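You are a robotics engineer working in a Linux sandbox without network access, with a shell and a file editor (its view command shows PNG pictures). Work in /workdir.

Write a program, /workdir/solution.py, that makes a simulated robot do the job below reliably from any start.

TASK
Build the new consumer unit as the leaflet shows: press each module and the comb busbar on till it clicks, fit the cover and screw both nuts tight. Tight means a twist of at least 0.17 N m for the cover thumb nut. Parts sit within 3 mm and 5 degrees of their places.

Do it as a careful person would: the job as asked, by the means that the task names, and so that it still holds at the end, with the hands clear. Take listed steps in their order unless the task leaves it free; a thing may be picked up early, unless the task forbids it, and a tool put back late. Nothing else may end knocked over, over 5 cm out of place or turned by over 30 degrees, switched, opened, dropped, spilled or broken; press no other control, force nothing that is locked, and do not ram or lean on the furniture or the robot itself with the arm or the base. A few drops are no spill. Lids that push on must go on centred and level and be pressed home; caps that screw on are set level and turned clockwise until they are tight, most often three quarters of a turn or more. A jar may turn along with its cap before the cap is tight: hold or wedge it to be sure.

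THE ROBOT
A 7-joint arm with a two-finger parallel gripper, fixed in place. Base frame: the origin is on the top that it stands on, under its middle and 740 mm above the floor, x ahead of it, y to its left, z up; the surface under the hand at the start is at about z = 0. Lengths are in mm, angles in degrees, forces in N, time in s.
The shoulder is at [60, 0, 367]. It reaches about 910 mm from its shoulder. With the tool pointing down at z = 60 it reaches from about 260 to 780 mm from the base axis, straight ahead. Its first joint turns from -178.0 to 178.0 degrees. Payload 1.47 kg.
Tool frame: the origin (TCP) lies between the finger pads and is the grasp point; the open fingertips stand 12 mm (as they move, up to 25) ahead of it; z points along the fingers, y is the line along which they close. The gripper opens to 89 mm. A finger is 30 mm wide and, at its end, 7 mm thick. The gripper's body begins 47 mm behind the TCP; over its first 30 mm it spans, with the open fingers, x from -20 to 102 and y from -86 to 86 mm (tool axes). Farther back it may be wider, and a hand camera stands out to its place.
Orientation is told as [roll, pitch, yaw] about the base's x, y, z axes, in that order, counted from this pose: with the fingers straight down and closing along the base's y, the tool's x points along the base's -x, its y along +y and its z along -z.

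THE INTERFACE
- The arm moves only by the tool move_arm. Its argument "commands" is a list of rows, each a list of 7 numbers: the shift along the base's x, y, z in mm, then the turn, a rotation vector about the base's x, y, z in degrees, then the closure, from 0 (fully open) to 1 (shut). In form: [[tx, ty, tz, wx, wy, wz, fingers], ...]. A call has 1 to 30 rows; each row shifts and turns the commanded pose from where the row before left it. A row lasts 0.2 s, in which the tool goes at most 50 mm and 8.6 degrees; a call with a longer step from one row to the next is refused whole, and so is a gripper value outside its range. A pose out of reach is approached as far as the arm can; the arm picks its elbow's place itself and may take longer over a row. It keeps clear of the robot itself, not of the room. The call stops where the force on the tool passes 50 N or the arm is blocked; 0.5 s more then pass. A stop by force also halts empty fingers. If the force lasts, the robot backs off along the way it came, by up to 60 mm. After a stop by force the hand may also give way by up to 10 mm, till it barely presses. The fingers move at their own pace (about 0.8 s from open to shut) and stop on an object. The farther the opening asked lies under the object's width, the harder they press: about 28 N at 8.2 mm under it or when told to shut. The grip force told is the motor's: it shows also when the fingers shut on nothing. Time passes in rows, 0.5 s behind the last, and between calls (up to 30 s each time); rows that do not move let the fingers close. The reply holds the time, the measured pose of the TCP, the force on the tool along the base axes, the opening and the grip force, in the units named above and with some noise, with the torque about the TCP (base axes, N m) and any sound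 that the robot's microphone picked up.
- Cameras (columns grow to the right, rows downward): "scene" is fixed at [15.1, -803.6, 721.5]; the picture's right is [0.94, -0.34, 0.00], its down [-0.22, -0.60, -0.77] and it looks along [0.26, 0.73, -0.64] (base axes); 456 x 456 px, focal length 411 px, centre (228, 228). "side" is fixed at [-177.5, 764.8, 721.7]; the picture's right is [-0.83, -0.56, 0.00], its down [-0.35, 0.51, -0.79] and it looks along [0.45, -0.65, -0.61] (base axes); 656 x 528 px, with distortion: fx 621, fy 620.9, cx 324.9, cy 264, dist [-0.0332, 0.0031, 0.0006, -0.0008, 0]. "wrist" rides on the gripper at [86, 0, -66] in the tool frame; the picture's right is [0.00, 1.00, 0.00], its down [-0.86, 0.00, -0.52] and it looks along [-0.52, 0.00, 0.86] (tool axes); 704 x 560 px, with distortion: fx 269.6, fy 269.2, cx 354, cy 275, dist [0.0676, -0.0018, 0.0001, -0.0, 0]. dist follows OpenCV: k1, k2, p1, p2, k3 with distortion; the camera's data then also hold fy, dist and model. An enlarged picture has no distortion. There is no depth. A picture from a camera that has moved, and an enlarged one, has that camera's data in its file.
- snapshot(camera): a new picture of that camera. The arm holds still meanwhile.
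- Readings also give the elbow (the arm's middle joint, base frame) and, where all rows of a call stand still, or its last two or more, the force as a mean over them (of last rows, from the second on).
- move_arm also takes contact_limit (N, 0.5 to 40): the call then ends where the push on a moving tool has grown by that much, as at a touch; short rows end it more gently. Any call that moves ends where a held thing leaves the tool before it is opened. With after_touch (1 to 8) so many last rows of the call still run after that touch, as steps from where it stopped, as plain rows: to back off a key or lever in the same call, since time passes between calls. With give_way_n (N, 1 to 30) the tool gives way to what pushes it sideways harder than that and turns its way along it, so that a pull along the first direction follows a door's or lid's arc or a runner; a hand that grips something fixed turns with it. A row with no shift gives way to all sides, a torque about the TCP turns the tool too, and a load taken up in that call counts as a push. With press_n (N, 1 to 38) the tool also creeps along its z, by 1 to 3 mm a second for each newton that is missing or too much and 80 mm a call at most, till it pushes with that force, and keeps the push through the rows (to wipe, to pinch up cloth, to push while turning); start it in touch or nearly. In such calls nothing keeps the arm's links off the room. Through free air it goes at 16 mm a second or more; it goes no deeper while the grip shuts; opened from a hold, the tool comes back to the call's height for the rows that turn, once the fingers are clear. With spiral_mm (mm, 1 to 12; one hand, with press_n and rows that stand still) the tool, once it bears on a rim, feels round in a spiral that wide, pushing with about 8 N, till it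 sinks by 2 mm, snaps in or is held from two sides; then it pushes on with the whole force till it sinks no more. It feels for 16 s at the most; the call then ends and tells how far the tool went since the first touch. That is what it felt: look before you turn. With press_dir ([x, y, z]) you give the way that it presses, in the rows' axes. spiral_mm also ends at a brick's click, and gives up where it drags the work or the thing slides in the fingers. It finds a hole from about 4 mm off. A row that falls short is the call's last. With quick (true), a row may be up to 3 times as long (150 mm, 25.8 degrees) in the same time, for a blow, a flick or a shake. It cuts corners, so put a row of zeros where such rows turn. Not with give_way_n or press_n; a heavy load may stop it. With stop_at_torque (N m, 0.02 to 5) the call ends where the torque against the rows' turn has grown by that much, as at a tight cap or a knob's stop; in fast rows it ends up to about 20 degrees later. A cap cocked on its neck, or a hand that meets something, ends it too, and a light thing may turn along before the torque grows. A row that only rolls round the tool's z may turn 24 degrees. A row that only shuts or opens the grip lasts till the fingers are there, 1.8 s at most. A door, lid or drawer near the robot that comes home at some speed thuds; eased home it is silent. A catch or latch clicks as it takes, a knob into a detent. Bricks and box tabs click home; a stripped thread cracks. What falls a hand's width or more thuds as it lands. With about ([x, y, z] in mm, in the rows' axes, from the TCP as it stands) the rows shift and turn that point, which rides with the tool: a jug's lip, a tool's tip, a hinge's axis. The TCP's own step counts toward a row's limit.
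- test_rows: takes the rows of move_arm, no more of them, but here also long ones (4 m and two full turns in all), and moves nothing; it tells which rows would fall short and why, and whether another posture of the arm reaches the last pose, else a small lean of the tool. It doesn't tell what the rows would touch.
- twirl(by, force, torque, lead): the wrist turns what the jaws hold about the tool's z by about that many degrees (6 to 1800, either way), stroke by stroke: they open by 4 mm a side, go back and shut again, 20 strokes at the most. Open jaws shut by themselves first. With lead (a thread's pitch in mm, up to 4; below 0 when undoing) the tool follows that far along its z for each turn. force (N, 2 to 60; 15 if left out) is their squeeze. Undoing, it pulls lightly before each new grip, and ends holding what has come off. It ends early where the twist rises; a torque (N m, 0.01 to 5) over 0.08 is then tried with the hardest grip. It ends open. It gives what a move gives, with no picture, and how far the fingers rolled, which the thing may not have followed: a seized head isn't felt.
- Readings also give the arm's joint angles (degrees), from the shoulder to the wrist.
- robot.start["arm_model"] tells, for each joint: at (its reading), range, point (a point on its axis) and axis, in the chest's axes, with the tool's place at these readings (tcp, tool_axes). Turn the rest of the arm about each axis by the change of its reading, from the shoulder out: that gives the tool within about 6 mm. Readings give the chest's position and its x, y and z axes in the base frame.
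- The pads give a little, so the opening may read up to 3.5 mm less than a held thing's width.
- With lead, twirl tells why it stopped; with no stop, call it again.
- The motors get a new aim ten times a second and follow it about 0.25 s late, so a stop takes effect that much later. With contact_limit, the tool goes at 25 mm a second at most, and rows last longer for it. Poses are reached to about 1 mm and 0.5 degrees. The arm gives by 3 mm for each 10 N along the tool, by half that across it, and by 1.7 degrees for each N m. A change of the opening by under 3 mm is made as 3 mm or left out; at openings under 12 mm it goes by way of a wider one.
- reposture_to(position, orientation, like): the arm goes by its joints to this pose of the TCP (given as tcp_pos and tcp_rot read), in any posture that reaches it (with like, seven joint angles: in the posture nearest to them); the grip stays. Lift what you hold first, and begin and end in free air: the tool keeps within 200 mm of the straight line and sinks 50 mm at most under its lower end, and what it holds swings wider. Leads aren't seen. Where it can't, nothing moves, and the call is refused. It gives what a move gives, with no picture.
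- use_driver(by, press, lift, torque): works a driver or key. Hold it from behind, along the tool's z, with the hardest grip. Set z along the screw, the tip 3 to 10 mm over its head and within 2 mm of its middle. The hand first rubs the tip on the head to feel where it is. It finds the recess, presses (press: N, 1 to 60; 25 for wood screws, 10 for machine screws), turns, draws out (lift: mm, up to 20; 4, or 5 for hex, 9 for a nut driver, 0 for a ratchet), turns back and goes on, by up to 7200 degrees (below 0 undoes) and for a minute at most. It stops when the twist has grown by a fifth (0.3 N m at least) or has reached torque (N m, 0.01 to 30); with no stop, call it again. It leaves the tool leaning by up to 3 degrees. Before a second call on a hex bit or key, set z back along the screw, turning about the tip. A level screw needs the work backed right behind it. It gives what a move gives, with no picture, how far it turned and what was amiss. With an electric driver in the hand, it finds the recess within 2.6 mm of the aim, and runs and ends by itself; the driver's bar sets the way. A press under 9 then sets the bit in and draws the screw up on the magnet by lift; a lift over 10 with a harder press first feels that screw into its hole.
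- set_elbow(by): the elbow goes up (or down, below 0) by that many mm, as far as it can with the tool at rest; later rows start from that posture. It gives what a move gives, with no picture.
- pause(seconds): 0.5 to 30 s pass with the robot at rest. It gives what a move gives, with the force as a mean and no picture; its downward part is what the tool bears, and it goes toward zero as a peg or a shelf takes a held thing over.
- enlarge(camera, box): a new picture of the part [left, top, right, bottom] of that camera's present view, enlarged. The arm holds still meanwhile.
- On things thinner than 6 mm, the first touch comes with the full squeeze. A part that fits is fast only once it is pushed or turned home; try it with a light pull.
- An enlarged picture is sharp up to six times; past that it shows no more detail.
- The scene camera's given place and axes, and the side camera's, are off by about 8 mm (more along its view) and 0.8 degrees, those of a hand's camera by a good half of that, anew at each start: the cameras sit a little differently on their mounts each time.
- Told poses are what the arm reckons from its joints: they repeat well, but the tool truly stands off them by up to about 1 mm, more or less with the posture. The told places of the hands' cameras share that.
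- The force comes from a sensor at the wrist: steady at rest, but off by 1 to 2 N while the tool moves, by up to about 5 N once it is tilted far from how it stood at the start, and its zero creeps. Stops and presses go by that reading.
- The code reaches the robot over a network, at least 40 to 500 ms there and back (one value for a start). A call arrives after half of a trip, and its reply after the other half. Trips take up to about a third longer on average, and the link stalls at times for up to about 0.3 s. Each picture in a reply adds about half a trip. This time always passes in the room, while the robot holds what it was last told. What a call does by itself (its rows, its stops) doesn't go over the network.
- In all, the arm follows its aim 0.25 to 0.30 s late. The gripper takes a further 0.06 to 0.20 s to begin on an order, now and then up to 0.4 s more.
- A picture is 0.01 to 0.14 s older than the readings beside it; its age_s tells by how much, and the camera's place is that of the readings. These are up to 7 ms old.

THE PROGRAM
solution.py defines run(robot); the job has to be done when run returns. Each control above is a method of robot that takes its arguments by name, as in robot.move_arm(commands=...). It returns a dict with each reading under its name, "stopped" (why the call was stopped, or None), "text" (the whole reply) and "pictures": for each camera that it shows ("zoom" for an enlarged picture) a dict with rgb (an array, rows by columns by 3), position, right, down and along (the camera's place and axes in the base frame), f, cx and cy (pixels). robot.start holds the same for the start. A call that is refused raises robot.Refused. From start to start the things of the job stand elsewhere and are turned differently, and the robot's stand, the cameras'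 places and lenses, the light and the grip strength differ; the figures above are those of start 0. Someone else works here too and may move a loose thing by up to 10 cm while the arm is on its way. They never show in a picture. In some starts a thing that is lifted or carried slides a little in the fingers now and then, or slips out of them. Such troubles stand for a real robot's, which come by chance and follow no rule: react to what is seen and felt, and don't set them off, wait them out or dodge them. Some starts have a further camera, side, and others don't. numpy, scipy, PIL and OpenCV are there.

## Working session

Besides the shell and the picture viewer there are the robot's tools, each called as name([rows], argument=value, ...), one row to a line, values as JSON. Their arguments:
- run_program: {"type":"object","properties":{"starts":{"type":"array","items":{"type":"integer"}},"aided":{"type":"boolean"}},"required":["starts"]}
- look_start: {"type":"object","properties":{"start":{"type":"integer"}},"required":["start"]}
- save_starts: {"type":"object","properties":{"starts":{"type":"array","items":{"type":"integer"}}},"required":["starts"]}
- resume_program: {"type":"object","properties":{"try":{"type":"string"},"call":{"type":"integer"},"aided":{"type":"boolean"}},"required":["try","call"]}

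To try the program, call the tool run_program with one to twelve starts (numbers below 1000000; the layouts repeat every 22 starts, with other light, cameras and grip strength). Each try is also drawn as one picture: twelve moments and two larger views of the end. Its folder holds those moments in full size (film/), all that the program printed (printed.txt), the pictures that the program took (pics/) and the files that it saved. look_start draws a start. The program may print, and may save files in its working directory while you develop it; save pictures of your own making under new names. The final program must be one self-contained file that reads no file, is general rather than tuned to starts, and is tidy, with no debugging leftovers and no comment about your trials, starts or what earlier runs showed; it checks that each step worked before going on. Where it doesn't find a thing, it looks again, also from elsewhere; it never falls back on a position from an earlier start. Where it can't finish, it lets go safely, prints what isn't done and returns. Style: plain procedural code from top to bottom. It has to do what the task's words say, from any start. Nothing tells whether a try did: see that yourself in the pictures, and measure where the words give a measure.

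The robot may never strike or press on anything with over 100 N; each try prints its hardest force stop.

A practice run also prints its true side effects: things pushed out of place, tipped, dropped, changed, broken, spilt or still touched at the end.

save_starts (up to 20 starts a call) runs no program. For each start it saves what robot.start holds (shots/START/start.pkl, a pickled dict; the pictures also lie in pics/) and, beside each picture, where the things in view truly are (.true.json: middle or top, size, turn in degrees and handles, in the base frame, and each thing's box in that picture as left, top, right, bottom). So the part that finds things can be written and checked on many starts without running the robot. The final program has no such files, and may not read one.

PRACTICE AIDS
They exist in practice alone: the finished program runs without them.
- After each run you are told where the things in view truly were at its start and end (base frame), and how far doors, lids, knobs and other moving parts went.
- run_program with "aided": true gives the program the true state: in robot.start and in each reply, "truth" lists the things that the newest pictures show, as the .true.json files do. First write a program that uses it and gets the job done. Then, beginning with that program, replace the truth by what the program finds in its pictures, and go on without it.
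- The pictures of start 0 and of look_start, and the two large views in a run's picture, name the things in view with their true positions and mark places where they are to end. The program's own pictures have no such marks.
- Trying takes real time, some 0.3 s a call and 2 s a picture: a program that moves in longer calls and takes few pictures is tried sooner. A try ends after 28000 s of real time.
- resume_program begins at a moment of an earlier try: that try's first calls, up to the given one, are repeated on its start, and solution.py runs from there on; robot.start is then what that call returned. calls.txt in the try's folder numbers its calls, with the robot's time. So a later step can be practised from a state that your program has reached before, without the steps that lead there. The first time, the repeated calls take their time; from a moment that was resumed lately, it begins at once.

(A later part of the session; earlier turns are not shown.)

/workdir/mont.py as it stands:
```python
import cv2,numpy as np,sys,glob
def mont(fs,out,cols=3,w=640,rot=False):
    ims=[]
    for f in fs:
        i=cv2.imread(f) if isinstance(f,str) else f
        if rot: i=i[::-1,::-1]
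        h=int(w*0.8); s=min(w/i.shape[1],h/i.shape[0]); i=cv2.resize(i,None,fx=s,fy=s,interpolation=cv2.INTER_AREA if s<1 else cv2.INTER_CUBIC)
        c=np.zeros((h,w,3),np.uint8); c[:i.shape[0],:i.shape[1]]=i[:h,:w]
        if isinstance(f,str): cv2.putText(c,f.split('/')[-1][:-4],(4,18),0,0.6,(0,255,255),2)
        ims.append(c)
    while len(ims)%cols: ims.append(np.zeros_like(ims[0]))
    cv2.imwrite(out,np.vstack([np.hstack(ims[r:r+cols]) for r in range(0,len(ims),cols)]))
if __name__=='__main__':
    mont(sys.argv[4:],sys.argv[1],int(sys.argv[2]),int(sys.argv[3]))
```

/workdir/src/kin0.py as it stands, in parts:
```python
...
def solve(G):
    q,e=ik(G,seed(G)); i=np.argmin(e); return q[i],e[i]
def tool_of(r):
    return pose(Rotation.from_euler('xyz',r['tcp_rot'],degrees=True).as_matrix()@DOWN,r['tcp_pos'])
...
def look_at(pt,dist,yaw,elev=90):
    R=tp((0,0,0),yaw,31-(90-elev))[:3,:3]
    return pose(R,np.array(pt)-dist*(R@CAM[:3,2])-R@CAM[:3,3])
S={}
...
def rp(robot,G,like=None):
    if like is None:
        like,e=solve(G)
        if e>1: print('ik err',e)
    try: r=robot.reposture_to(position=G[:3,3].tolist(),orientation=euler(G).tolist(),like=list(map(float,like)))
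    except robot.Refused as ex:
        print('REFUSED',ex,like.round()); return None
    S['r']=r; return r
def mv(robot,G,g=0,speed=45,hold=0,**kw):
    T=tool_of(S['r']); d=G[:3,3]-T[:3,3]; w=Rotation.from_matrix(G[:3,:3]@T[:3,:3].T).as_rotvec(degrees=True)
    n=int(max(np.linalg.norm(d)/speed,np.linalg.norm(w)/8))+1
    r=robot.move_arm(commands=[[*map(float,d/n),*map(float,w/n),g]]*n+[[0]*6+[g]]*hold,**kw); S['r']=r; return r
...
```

```bash
cd /workdir; cat $(ls -d runs/* | tail -1)/printed.txt | head -12 | cut -c1-420
```

```text
[ -1.7  -1.   -0.  131.2  -6.1  80.4 171. ] (array([-0.1 ,  0.21, -0.08]), array([-0.17, -0.03, -0.1 ])) 1.5 time_s: 2.9 | tcp_pos: [359.0, -32.9, 249.0] | tcp_rot: [-0.2, 31.0, 9.8] | force: [0.2, 0.0, 0.2] | torque: [-0.01, 0.0, 0.0] | finger_gap: 88.7 | grip_force: 0.1 | joint angles: [-5.5, -1.1, 4.0, 131.3, -6.1, 80.3, 171.2]
[ 21.8 -23.5  -0.  160.8 -33.5  60.  133.4] (array([-0.7 , -0.11, -0.28]), array([-0.3 , -0.09,  0.35])) 1.0 time_s: 7.7 | tcp_pos: [319.3, -0.4, 218.8] | tcp_rot: [-0.1, 31.3, 90.3] | force: [0.1, 0.0, 0.3] | torque: [0.02, 0.0, -0.01] | finger_gap: 88.7 | grip_force: 0.1 | joint angles: [20.1, -23.6, 2.1, 161.1, -33.1, 59.6, 133.0]
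[ -21.7 -116.     0.4  181.    11.6   80.6  -20.9] (array([-0.59,  0.2 , -0.58]), array([0. , 0.2, 0. ])) 3.2 time_s: 17.6 | tcp_pos: [279.7, -39.8, 218.5] | tcp_rot: [0.0, 30.8, 180.0] | force: [0.2, 0.1, 0.1] | torque: [-0.01, 0.03, 0.0] | finger_gap: 88.7 | grip_force: 0.0 | joint angles: [37.5, -53.9, -22.9, 176.9, 126.4, -35.2, -121.3]
[-3.580e+01 -1.460e+01 -1.000e-01  1.524e+02  2.760e+01  6.430e+01
 -1.429e+02] (array([ 0.  , -0.49, -0.08]), array([-0.2 ,  0.09,  0.05])) 1.9 time_s: 23.9 | tcp_pos: [320.0, -80.2, 219.0] | tcp_rot: [-0.1, 30.8, -90.0] | force: [0.0, 0.1, -0.1] | torque: [-0.02, 0.01, 0.0] | finger_gap: 88.7 | grip_force: 0.0 | joint angles: [-33.6, -14.6, -2.2, 152.5, 26.9, 64.0, -142.3]
[-1.600e+01 -5.970e+01 -1.000e-01  1.746e+02 -6.000e-01  6.600e+01
  1.542e+02] (array([ 0.44, -0.08,  0.16]), array([-0.02,  0.1 , -0.1 ])) 3.4 time_s: 33.8 | tcp_pos: [241.5, -54.0, 238.4] | tcp_rot: [0.0, 1.1, 9.9] | force: [0.2, 0.0, 0.2] | torque: [-0.01, 0.04, 0.0] | finger_gap: 88.7 | grip_force: 0.1 | joint angles: [-17.1, -59.5, 1.0, 174.5, 0.5, 65.9, 153.4]
[-27.1 -23.4  -0.  161.3   5.1  44.1  59.1] (array([-0.4 , -0.34,  0.04]), array([-0.1 ,  0.1 ,  0.01])) 1.5 time_s: 39.7 | tcp_pos: [319.6, -122.0, 205.9] | tcp_rot: [0.1, -3.9, 90.0] | force: [0.5, -0.1, -0.2] | torque: [0.01, 0.08, 0.01] | finger_gap: 88.7 | grip_force: 0.1 | joint angles: [-26.5, -23.4, -0.7, 161.3, 4.6, 44.1, 59.5]
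[ 11.7 -30.3  -0.  166.4  -5.6  44.9 -74.4] (array([-0.1 ,  0.24,  0.34]), array([ 0.  , -0.2 ,  0.11])) 1.8 time_s: 46.2 | tcp_pos: [319.9, 41.9, 206.2] | tcp_rot: [0.2, -4.0, -89.9] | force: [0.1, -0.1, 0.0] | torque: [0.0, 0.0, 0.01] | finger_gap: 88.7 | grip_force: 0.0 | joint angles: [13.4, -30.6, -1.8, 166.6, -7.0, 44.9, -73.4]
[-15.4 -19.5  -0.  157.6  -0.8  41.1  30.1] (array([-0.07, -0.53, -0.07]), array([-0.  , -0.14,  0.  ])) 1.5 time_s: 52.4 | tcp_pos: [366.0, -86.6, 212.2] | tcp_rot: [-0.1, 1.1, 135.0] | force: [-0.1, 0.3, 0.1] | torque: [-0.05, -0.02, 0.01] | finger_gap: 88.7 | grip_force: 0.1 | joint angles: [-15.3, -19.6, -0.2, 157.7, -0.8, 40.9, 30.1]
[   8.   -55.1   -0.   179.3   -4.    53.4 -124.7] (array([ 0.04, -0.04,  0.14]), array([ 0.07, -0.21, -0.09])) 2.1 time_s: 59.5 | tcp_pos: [262.3, 17.7, 206.0] | tcp_rot: [0.2, -4.1, -45.1] | force: [0.2, 0.0, 0.0] | torque: [0.0, 0.03, 0.0] | finger_gap: 88.7 | grip_force: 0.0 | joint angles: [9.1, -55.4, -1.6, 179.5, -5.6, 53.4, -123.5]
(array([-0.1,  0.3,  0. ]), array([-0.1,  0. ,  0. ]))
```

```bash
cd /workdir; cat > dev.py <<'E'
import numpy as np, cv2, pickle
from scipy.spatial.transform import Rotation
from scipy.optimize import least_squares
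np.set_printoptions(precision=2,suppress=True,linewidth=170)
def rot(v): return Rotation.from_rotvec(v, degrees=True).as_matrix()
def pose(R=np.eye(3), p=(0,0,0)):
    T=np.eye(4); T[:3,:3]=R; T[:3,3]=p; return T
def view(pic,tool=None):
    R=np.array([pic['right'],pic['down'],pic['along']]).T; u,_,v=np.linalg.svd(R)
    K=np.array([[pic['f'],0,pic['cx']],[0,pic.get('fy',pic['f']),pic['cy']],[0,0,1]])
    im=pic['rgb']
    if 'dist' in pic:
        K0=K.copy(); K0[:2,2]-=.5
        im=cv2.undistort(im,K0,np.array(pic['dist'],float))
    K[:2,2]-=.5
    return dict(im=im,K=K,T=pose(u@v,pic['position']),tool=tool)
def delta(d): return pose(rot(d[3:6]),d[:3])
def proj(v,X,D=np.eye(4)):
    T=v['T']@D; c=(X-T[:3,3])@T[:3,:3]; h=c@v['K'].T; return h[...,:2]/h[...,2:]
def ray(v,uv,D=np.eye(4)):
    T=v['T']@D; uv=np.asarray(uv,float); d=np.concatenate([uv,np.ones(uv.shape[:-1]+(1,))],-1)@np.linalg.inv(v['K']).T@T[:3,:3].T
    return T[:3,3],d/np.linalg.norm(d,axis=-1,keepdims=True)
def ortho(v,F,x0,x1,y0,y1,res,D=np.eye(4),z=0):
    xs=np.arange(x0,x1,res); ys=np.arange(y1,y0,-res); X,Y=np.meshgrid(xs,ys)
    P=np.stack([X,Y,X*0+z],-1)@F[:3,:3].T+F[:3,3]; uv=proj(v,P,D).astype(np.float32)
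    return cv2.remap(v['im'],uv[...,0],uv[...,1],cv2.INTER_LINEAR)
def sift_calib(V,verbose=True):
    sf=cv2.SIFT_create(1500,contrastThreshold=.02); F=[sf.detectAndCompute(cv2.cvtColor(v['im'],cv2.COLOR_RGB2GRAY),None) for v in V]
    M=[]
    def dist(i,j,a,b,D):
        o1,d1=ray(V[i],a,D); o2,d2=ray(V[j],b,D); n=np.cross(d1,d2); n/=np.linalg.norm(n,axis=1,keepdims=True); return n@(o2-o1)
    for i in range(len(V)):
        for j in range(i):
            if np.linalg.norm(V[i]['T'][:3,3]-V[j]['T'][:3,3])<30 or F[i][1] is None or F[j][1] is None: continue
            m=[a for a,b in cv2.BFMatcher().knnMatch(F[i][1],F[j][1],k=2) if a.distance<.7*b.distance]
            if len(m)<5: continue
            a=np.array([F[i][0][x.queryIdx].pt for x in m]); b=np.array([F[j][0][x.trainIdx].pt for x in m])
            k=np.abs(dist(i,j,a,b,np.eye(4)))<15
            if k.sum()>3: M.append((i,j,a[k],b[k]))
    f=lambda d: np.concatenate([dist(*m,delta(d)) for m in M])
    r=least_squares(f,np.zeros(6),loss='cauchy',f_scale=1.); r=least_squares(f,r.x,loss='cauchy',f_scale=.3)
    if verbose: print('calib',r.x,len(r.fun),np.percentile(np.abs(r.fun),[25,50,75]))
    return r.x
E
python3 - <<'E'
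from dev import *
o=pickle.load(open('runs/006_start0/o.pkl','rb'))
V=[view(x[2],x[1]) for x in o if x[0]=='base']
for v in V[::5]: print((np.linalg.inv(v['tool'])@v['T'])[:3].ravel())
d=sift_calib(V[::5]); d=sift_calib([v for i,v in enumerate(V) if i%5]); np.save('d0.npy',d)
print(V[1]['K'],V[1]['im'].shape)
E
```

```text
[  0.    -0.86  -0.52  87.42   1.     0.    -0.    -0.52   0.    -0.52   0.86 -66.58]
[ -0.    -0.86  -0.52  87.72   1.    -0.    -0.     0.3   -0.    -0.52   0.86 -66.51]
[  0.    -0.86  -0.52  86.79   1.     0.     0.     0.5   -0.    -0.52   0.86 -66.89]
[ -0.    -0.86  -0.52  86.36   1.    -0.    -0.    -0.32   0.    -0.52   0.86 -67.15]
[  0.    -0.86  -0.52  87.44   1.     0.     0.    -0.9   -0.    -0.52   0.86 -66.73]
[  0.    -0.86  -0.52  86.85   1.     0.     0.     0.02  -0.    -0.52   0.86 -66.96]
[ -0.    -0.86  -0.52  85.65   1.     0.    -0.    -0.41   0.    -0.52   0.86 -66.84]
[  0.    -0.86  -0.52  86.37   1.     0.     0.     0.38  -0.    -0.52   0.86 -67.06]
[ -0.    -0.86  -0.52  86.46   1.    -0.    -0.    -0.56   0.    -0.52   0.86 -66.65]
calib [ 5.08 -0.91  4.94 -0.05 -0.03 -0.6 ] 2922 [0.14 0.31 0.65]
calib [ 5.07 -1.51 10.3  -0.23  0.   -0.44] 3644 [0.13 0.41 3.6 ]
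[[1201.5    0.   700.1]
 [   0.  1201.5  562.6]
 [   0.     0.     1. ]] (563, 704, 3)
```

```bash
cd /workdir; python3 - <<'E'
from dev import *
o=pickle.load(open('runs/006_start0/o.pkl','rb'))
V=[view(x[2],x[1]) for x in o]
for v,x in list(zip(V,o))[:15]+list(zip(V,o))[-7:]:
    M=np.linalg.inv(v['tool'])@v['T']; print(x[0],M[:3,3],Rotation.from_matrix(M[:3,:3]).as_euler('xyz',degrees=True),v['T'][:3,3],x[2]['age_s'])
print(o[0][4],o[1][4])
DOWN=np.diag([-1.,1,-1])
for s in range(12):
    r=pickle.load(open(f'shots/{s}/start.pkl','rb'))
    T=pose(Rotation.from_euler('xyz',r['tcp_rot'],degrees=True).as_matrix()@DOWN,r['tcp_pos'])
    M=np.linalg.inv(T)@view(r['pictures']['wrist'])['T'];print(s,M[:3,3],Rotation.from_matrix(M[:3,:3]).as_euler('xyz',degrees=True),r['pictures']['wrist']['f'],r['pictures']['wrist']['cx'],r['pictures']['wrist']['cy'],r['pictures']['wrist']['dist'])
E
```

```text
base [ 87.42  -0.52 -66.58] [-31.15  -0.05  89.92] [319.  -40.1 351.1] 0.031
base [ 87.47  -0.52 -66.67] [-31.17  -0.04  89.91] [319.  -40.1 351.2] 0.033
base [ 87.39  -0.54 -66.72] [-31.17  -0.04  89.91] [319.1 -40.1 351.2] 0.037
base [ 87.39  -0.54 -66.72] [-31.17  -0.04  89.91] [319.1 -40.1 351.2] 0.045
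base [ 87.39  -0.54 -66.72] [-31.17  -0.04  89.91] [319.1 -40.1 351.2] 0.036
base [ 87.72   0.3  -66.51] [-31.2    0.08  90.21] [319.1 -40.8 321.2] 0.029
base [ 87.67   0.3  -66.42] [-31.19   0.1   90.22] [319.1 -40.8 321.1] 0.033
base [ 87.67   0.4  -66.42] [-31.2    0.1   90.22] [319.  -40.8 321.1] 0.051
base [ 87.67   0.4  -66.42] [-31.2    0.1   90.22] [319.  -40.8 321.1] 0.03
base [ 87.67   0.3  -66.42] [-31.2    0.1   90.22] [319.1 -40.8 321.1] 0.037
base [ 86.79   0.5  -66.89] [-31.21   0.03  89.88] [320.  -40.3 320.4] 0.046
base [ 86.79   0.5  -66.89] [-31.2    0.05  89.86] [320.  -40.3 320.4] 0.021
base [ 86.79   0.5  -66.89] [-31.2    0.05  89.86] [320.  -40.3 320.4] 0.029
base [ 86.79   0.4  -66.89] [-31.2    0.05  89.86] [320.  -40.2 320.4] 0.023
base [ 86.79   0.4  -66.89] [-31.2    0.05  89.86] [320.  -40.2 320.4] 0.028
finger [ 87.12   0.33 -66.66] [-31.11   0.08  89.9 ] [ 319.8 -127.6  265.7] 0.022
finger [ 86.82   0.43 -66.86] [-31.11   0.06  89.92] [ 319.7 -127.5  266.8] 0.04
finger [ 86.82   0.43 -66.86] [-31.11   0.06  89.92] [ 319.7 -127.5  266.8] 0.038
finger [ 86.82   0.43 -66.86] [-31.11   0.06  89.92] [ 319.7 -127.5  266.8] 0.033
finger [ 86.82   0.43 -66.96] [-31.11   0.06  89.92] [ 319.7 -127.5  266.8] 0.051
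finger [ 86.82   0.43 -66.96] [-31.11   0.06  89.92] [ 319.7 -127.5  266.8] 0.029
finger [ 86.82   0.43 -66.96] [-31.1    0.06  89.92] [ 319.7 -127.5  266.8] 0.04
{'stopped': None, 'text': 'taken', 'taken': ''} {'stopped': None, 'text': '4.46 times; it has an f, cx and cy of its own', '4.46 times; it has an f, cx and cy of its own': ''}
0 [ 86.9  -0.7 -67.3] [-31.12   0.01  89.96] 269.6 354.0 275.0 [ 0.07 -0.    0.   -0.    0.  ]
1 [ 86.7   -1.25 -67.2 ] [-31.13  -0.06  89.88] 269.6 354.0 275.0 [ 0.07 -0.    0.   -0.    0.  ]
2 [ 85.52   0.3  -67.05] [-31.21  -0.07  90.01] 269.6 354.0 275.0 [ 0.07 -0.    0.   -0.    0.  ]
3 [ 86.5   -1.05 -67.2 ] [-31.12  -0.04  90.06] 269.6 354.0 275.0 [ 0.07 -0.    0.   -0.    0.  ]
4 [ 87.2    1.03 -67.2 ] [-31.09  -0.04  89.97] 269.6 354.0 275.0 [ 0.07 -0.    0.   -0.    0.  ]
5 [ 87.5   -0.35 -67.2 ] [-31.06   0.07  89.96] 269.6 354.0 275.0 [ 0.07 -0.    0.   -0.    0.  ]
6 [ 86.82   0.72 -66.95] [-31.19  -0.11  89.98] 269.6 354.0 275.0 [ 0.07 -0.    0.   -0.    0.  ]
7 [ 87.32   0.53 -66.95] [-31.15   0.01  89.93] 269.6 354.0 275.0 [ 0.07 -0.    0.   -0.    0.  ]
8 [ 87.3  -0.8 -66.9] [-31.13   0.01  90.05] 269.6 354.0 275.0 [ 0.07 -0.    0.   -0.    0.  ]
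9 [ 85.1   0.5 -67.1] [-31.16   0.03  89.96] 269.6 354.0 275.0 [ 0.07 -0.    0.   -0.    0.  ]
10 [ 85.1  -0.3 -66.9] [-31.09   0.04  89.92] 269.6 354.0 275.0 [ 0.07 -0.    0.   -0.    0.  ]
11 [ 86.18   1.07 -66.95] [-31.11   0.    90.02] 269.6 354.0 275.0 [ 0.07 -0.    0.   -0.    0.  ]
```

```bash
cd /workdir; cat >> dev.py <<'E'
def grid(im,x0,x1,y0,y1,res,step=10):
    im=np.ascontiguousarray(im[...,::-1]).copy(); ov=im.copy()
    for x in np.arange(np.ceil(x0/step)*step,x1,step):
        c=int(round((x-x0)/res)); cv2.line(ov,(c,0),(c,im.shape[0]),(0,255,255),1)
        if x%(2*step)==0: cv2.putText(im,f'{x:.0f}',(c-10,12),0,.4,(0,0,255),1);cv2.putText(ov,f'{x:.0f}',(c-10,12),0,.4,(0,0,255),1)
    for y in np.arange(np.ceil(y0/step)*step,y1,step):
        c=int(round((y1-y)/res)); cv2.line(ov,(0,c),(im.shape[1],c),(0,255,255),1)
        if y%(2*step)==0: cv2.putText(im,f'{y:.0f}',(0,c+4),0,.4,(0,0,255),1);cv2.putText(ov,f'{y:.0f}',(0,c+4),0,.4,(0,0,255),1)
    return cv2.addWeighted(im,.7,ov,.3,0)
def mosaic(Vs,F,x0,x1,y0,y1,res,D,z):
    out=None
    for v in Vs:
        o=ortho(v,F,x0,x1,y0,y1,res,D,z); m=cv2.erode((o.max(2)>0).astype(np.uint8),np.ones((3,3)))>0
        if out is None: out=o
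        else: out[m]=o[m]
    return out
E
python3 - <<'E'
from dev import *
o=pickle.load(open('runs/006_start0/o.pkl','rb'))
V=[view(x[2],x[1]) for x in o]
D=delta([5.08,-0.91,4.94,-0.05,-0.03,-0.6])
F=pose(rot([0,0,-90]),(320,-40,0))
a=(-170,170,-100,100,.22)
im1=grid(mosaic(V[0:5],F,*a,D,14),*a)
im2=grid(mosaic(V[25:30],F,*a,D,14),*a)
cv2.imwrite('v/a.png',np.vstack([im1,im2]))
E
```

```text
(no output)
```

View /workdir/v/a.png

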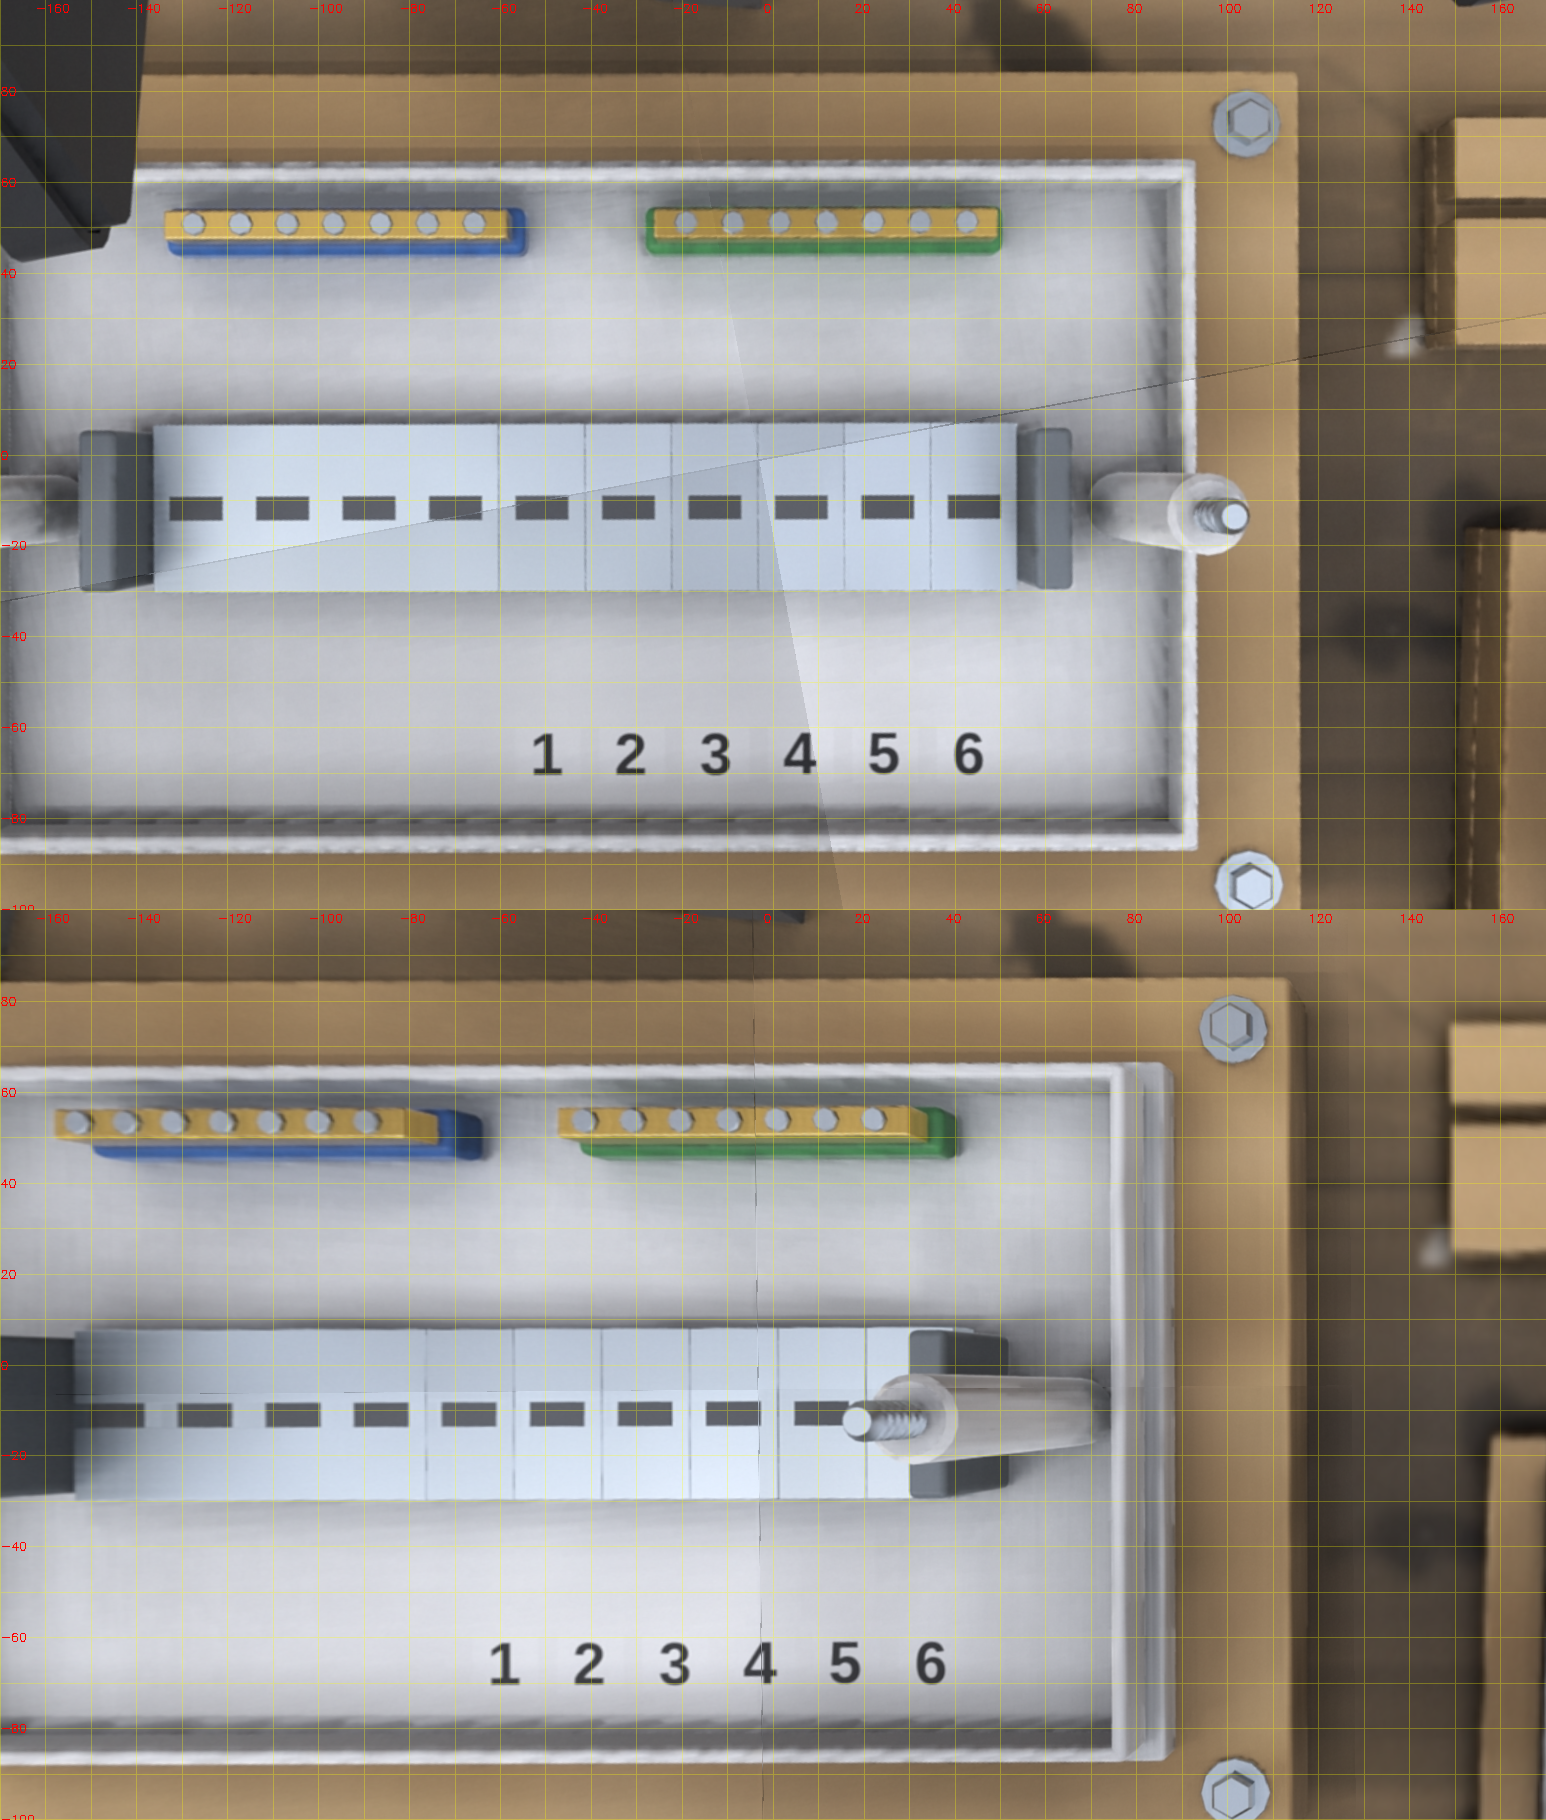

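```bash
cd /workdir; cat > src/e2.py <<'E'
def run(robot):
    S['r']=robot.start; out=[]
    def shot(tag,box=None):
        r=robot.snapshot(camera='wrist') if box is None else robot.enlarge(camera='wrist',box=box)
        out.append((tag,tool_of(S['r']),r['pictures']['wrist' if box is None else 'zoom'],S['r']['finger_gap']))
    def at(tag,B,views,half):
        for yaw,elev,dist in views:
            G=look_at(B,dist,yaw,elev); q,e=solve(G)
            if e>1 or G[2,3]<115: print('skip',tag,yaw,elev,e,G[:3,3]); continue
            T=tool_of(S['r']); 
            if T[2,3]<230: T[2,3]=230; mv(robot,T)
            H=G.copy(); H[2,3]=max(H[2,3],230)
            if rp(robot,H) is None: continue
            mv(robot,G); S['r']=robot.pause(seconds=.5)
            h=270*half/dist; shot(tag); shot(tag,[int(354-h*1.25),int(275-h),int(354+h*1.25),int(275+h)])
    at('iso',(402,190,25),((20,90,240),(90,62,240),(-90,62,240),(10,55,260),(-140,75,260)),65)
    at('rcd',(250,-319,50),((0,90,230),(0,50,260),(90,55,260),(-100,55,260),(150,60,260)),70)
    at('yel',(157,379,45),((60,90,220),(110,45,260),(-70,45,260),(20,45,260),(-160,60,260)),60)
    at('blk',(436,5,35),((20,90,230),(-10,45,280),(80,55,260),(-80,55,260)),55)
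    at('bus',(501,-359,10),((0,90,210),(90,50,240),(-90,70,240),(0,50,240),(120,45,260)),50)
    at('nut',(278,-487,10),((-30,90,210),(-40,45,260),(60,45,260)),30)
    at('cov',(438,400,50),((40,90,300),(40,55,320),(130,60,320),(-50,60,320)),125)
    at('far',(420,-40,0),((10,90,520),(90,70,520),(-90,70,520)),400)
    at('plate',(150,0,50),((90,70,420),(-90,70,420),(150,60,420)),250)
    pickle.dump(out,open('o.pkl','wb'))
E
cat src/kin0.py src/e2.py > solution.py; python3 - <<'E'
from dev import *
o=pickle.load(open('runs/006_start0/o.pkl','rb'))
V=[view(x[2],x[1]) for x in o]
D=delta([5.08,-0.91,4.94,-0.05,-0.03,-0.6])
F=pose(rot([0,0,-90]),(320,-40,0))
c=[(np.linalg.inv(F)@V[i]['T']@D)[:3,3] for i in (0,25)]
for n,a,b in (('slot9',(25,-11.5),(11,-10.7)),('slot2',(-108,-11.8),(-125,-11.2)),('stud',(101.3,-13.5),(18.5,-12.5)),('pillar',(95.5,-13),(31.5,-11.7)),('stop in',(58,6),(30.3,7.5)),('stop low',(54,7),(44,8)),('wall',(92.8,65),(77.5,66.3)),('wall2',(93,-87),(77.5,-87)),('board',(115.5,84),(113.5,85.2)),('bolt',(104.5,73.5),(100.5,74.5)),('bolt',(105.5,-95),(100.5,-94.5)),('6',(43,-66),(35,-65.7)),('brass',(50,54.5),(30.5,56.7)),('brass',(-26,47.7),(-47.3,50)),('brassb',(-134,47.5),(-158,50)),('rail',(-60.5,7),(-76.3,8)),('rail',(-60.5,-30),(-76.3,-29.6))):
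    A=np.zeros((3,3));B=np.zeros(3)
    for ci,p in zip(c,(a,b)):
        d=np.array([*p,14])-ci; d/=np.linalg.norm(d); M=np.eye(3)-np.outer(d,d); A+=M;B+=M@ci
    print(n,np.linalg.solve(A,B)-(-40,-10.7,0))
E
```

```text
slot9 [63.29  0.05 33.07]
slot2 [-62.    -0.31  33.29]
stud [113.     0.4  102.66]
pillar [113.15   0.43  88.07]
stop in [91.09 16.01 50.66]
stop low [91.44 17.59 28.54]
wall [126.07  70.76  36.71]
wall2 [126.12 -69.65  36.85]
board [154.3   94.16  17.61]
bolt [142.37  82.87  20.61]
bolt [142.76 -81.55  21.88]
6 [ 81.3  -52.66  25.52]
brass [85.61 60.66 40.68]
brass [15.69 54.65 40.12]
brassb [-84.02  54.65  39.61]
rail [-17.29  17.41  33.07]
rail [-17.3  -17.39  33.09]
```

run_program(starts=[0])

```text
start 0: the program ran to its end; ended at 320 s after 199 calls; force stops 0; side effects: none; picture: runs/007_start0/film.png
truly, at the start (base frame, mm): consumer unit cover middle [438.0, 400.0, 41.0], turned -131.0 degrees; red isolator switch middle [402.0, 190.0, 18.0], turned -21.0 degrees; earth leakage breaker middle [250.0, -319.0, 46.0], turned -92.0 degrees; purple toggle breaker middle [254.0, -220.0, 46.0], turned -92.0 degrees; blue toggle breaker middle [206.0, 234.0, 46.0], turned -71.0 degrees; orange toggle breaker middle [249.0, -373.0, 46.0], turned -92.0 degrees; yellow toggle breaker middle [157.0, 379.0, 46.0], turned -71.0 degrees; green toggle breaker middle [252.0, -265.0, 46.0], turned -92.0 degrees; grey blanking module middle [436.0, 5.0, 33.0], turned 175.0 degrees; comb busbar middle [501.0, -359.0, 8.0], turned -179.0 degrees; cover thumb nut middle [278.0, -487.0, 11.0], turned -137.0 degrees; cover thumb nut middle [154.0, -150.0, 11.0], turned 132.0 degrees; consumer unit leaflet middle [582.0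, -90.0, 133.0], turned -91.0 degrees; grooved block middle [370.0, -250.0, 8.0], turned -90.0 degrees; slotted stand middle [251.0, -296.0, 11.0], turned -92.0 degrees
truly, at the end (base frame, mm): consumer unit cover middle [438.0, 400.0, 41.0], turned -131.0 degrees; red isolator switch middle [402.0, 190.0, 18.0], turned -21.0 degrees; earth leakage breaker middle [250.0, -319.0, 46.0], turned -92.0 degrees; purple toggle breaker middle [254.0, -220.0, 46.0], turned -92.0 degrees; blue toggle breaker middle [206.0, 234.0, 46.0], turned -71.0 degrees; orange toggle breaker middle [249.0, -373.0, 46.0], turned -92.0 degrees; yellow toggle breaker middle [157.0, 379.0, 46.0], turned -71.0 degrees; green toggle breaker middle [252.0, -265.0, 46.0], turned -92.0 degrees; grey blanking module middle [436.0, 5.0, 33.0], turned 175.0 degrees; comb busbar middle [501.0, -359.0, 8.0], turned -179.0 degrees; cover thumb nut middle [278.0, -487.0, 11.0], turned -137.0 degrees; cover thumb nut middle [154.0, -150.0, 11.0], turned 132.0 degrees; grooved block middle [370.0, -250.0, 8.0], turned -90.0 degrees; slotted stand middle [251.0, -296.0, 11.0], turned -92.0 degrees; consumer unit leaflet middle [612.0, -109.0, 133.0], turned -89.0 degrees
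skip cov 40 90 14.777636425259782 [468.41795181 425.52369214 249.0847793 ]
REFUSED it found no way there; nothing moved [-13. -87.  -0. 161. -11. 103.  74.]
REFUSED it found no way there; nothing moved [ 14. -87.  -0. 161.  11. 103. -73.]
```

```bash
cd /workdir; python3 - <<'E'
from dev import *
from mont import mont
o=pickle.load(open('runs/007_start0/o.pkl','rb'))
print([(i,x[0]) for i,x in enumerate(o) if i%2])
def lab(i):
    im=o[i][2]['rgb'][...,::-1].copy(); cv2.putText(im,str(i),(5,25),0,.9,(0,255,255),2); return im
mont([lab(i) for i in (1,3,5,7,11,13,15,17,21,23,25,27,31,35,37,39,41,43,47,51)],'v/a.png',5,390)
mont([lab(i) for i in (55,57,59,61,62,64,66,68)],'v/b.png',4,490)
E
```

```text
[(1, 'iso'), (3, 'iso'), (5, 'iso'), (7, 'iso'), (9, 'iso'), (11, 'rcd'), (13, 'rcd'), (15, 'rcd'), (17, 'rcd'), (19, 'rcd'), (21, 'yel'), (23, 'yel'), (25, 'yel'), (27, 'yel'), (29, 'yel'), (31, 'blk'), (33, 'blk'), (35, 'blk'), (37, 'blk'), (39, 'bus'), (41, 'bus'), (43, 'bus'), (45, 'bus'), (47, 'bus'), (49, 'nut'), (51, 'nut'), (53, 'nut'), (55, 'cov'), (57, 'cov'), (59, 'cov'), (61, 'far'), (63, 'far'), (65, 'far'), (67, 'plate')]Traceback (most recent call last):
  File "<stdin>", line 8, in <module>
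  File "<stdin>", line 6, in lab
IndexError: list index out of range
```

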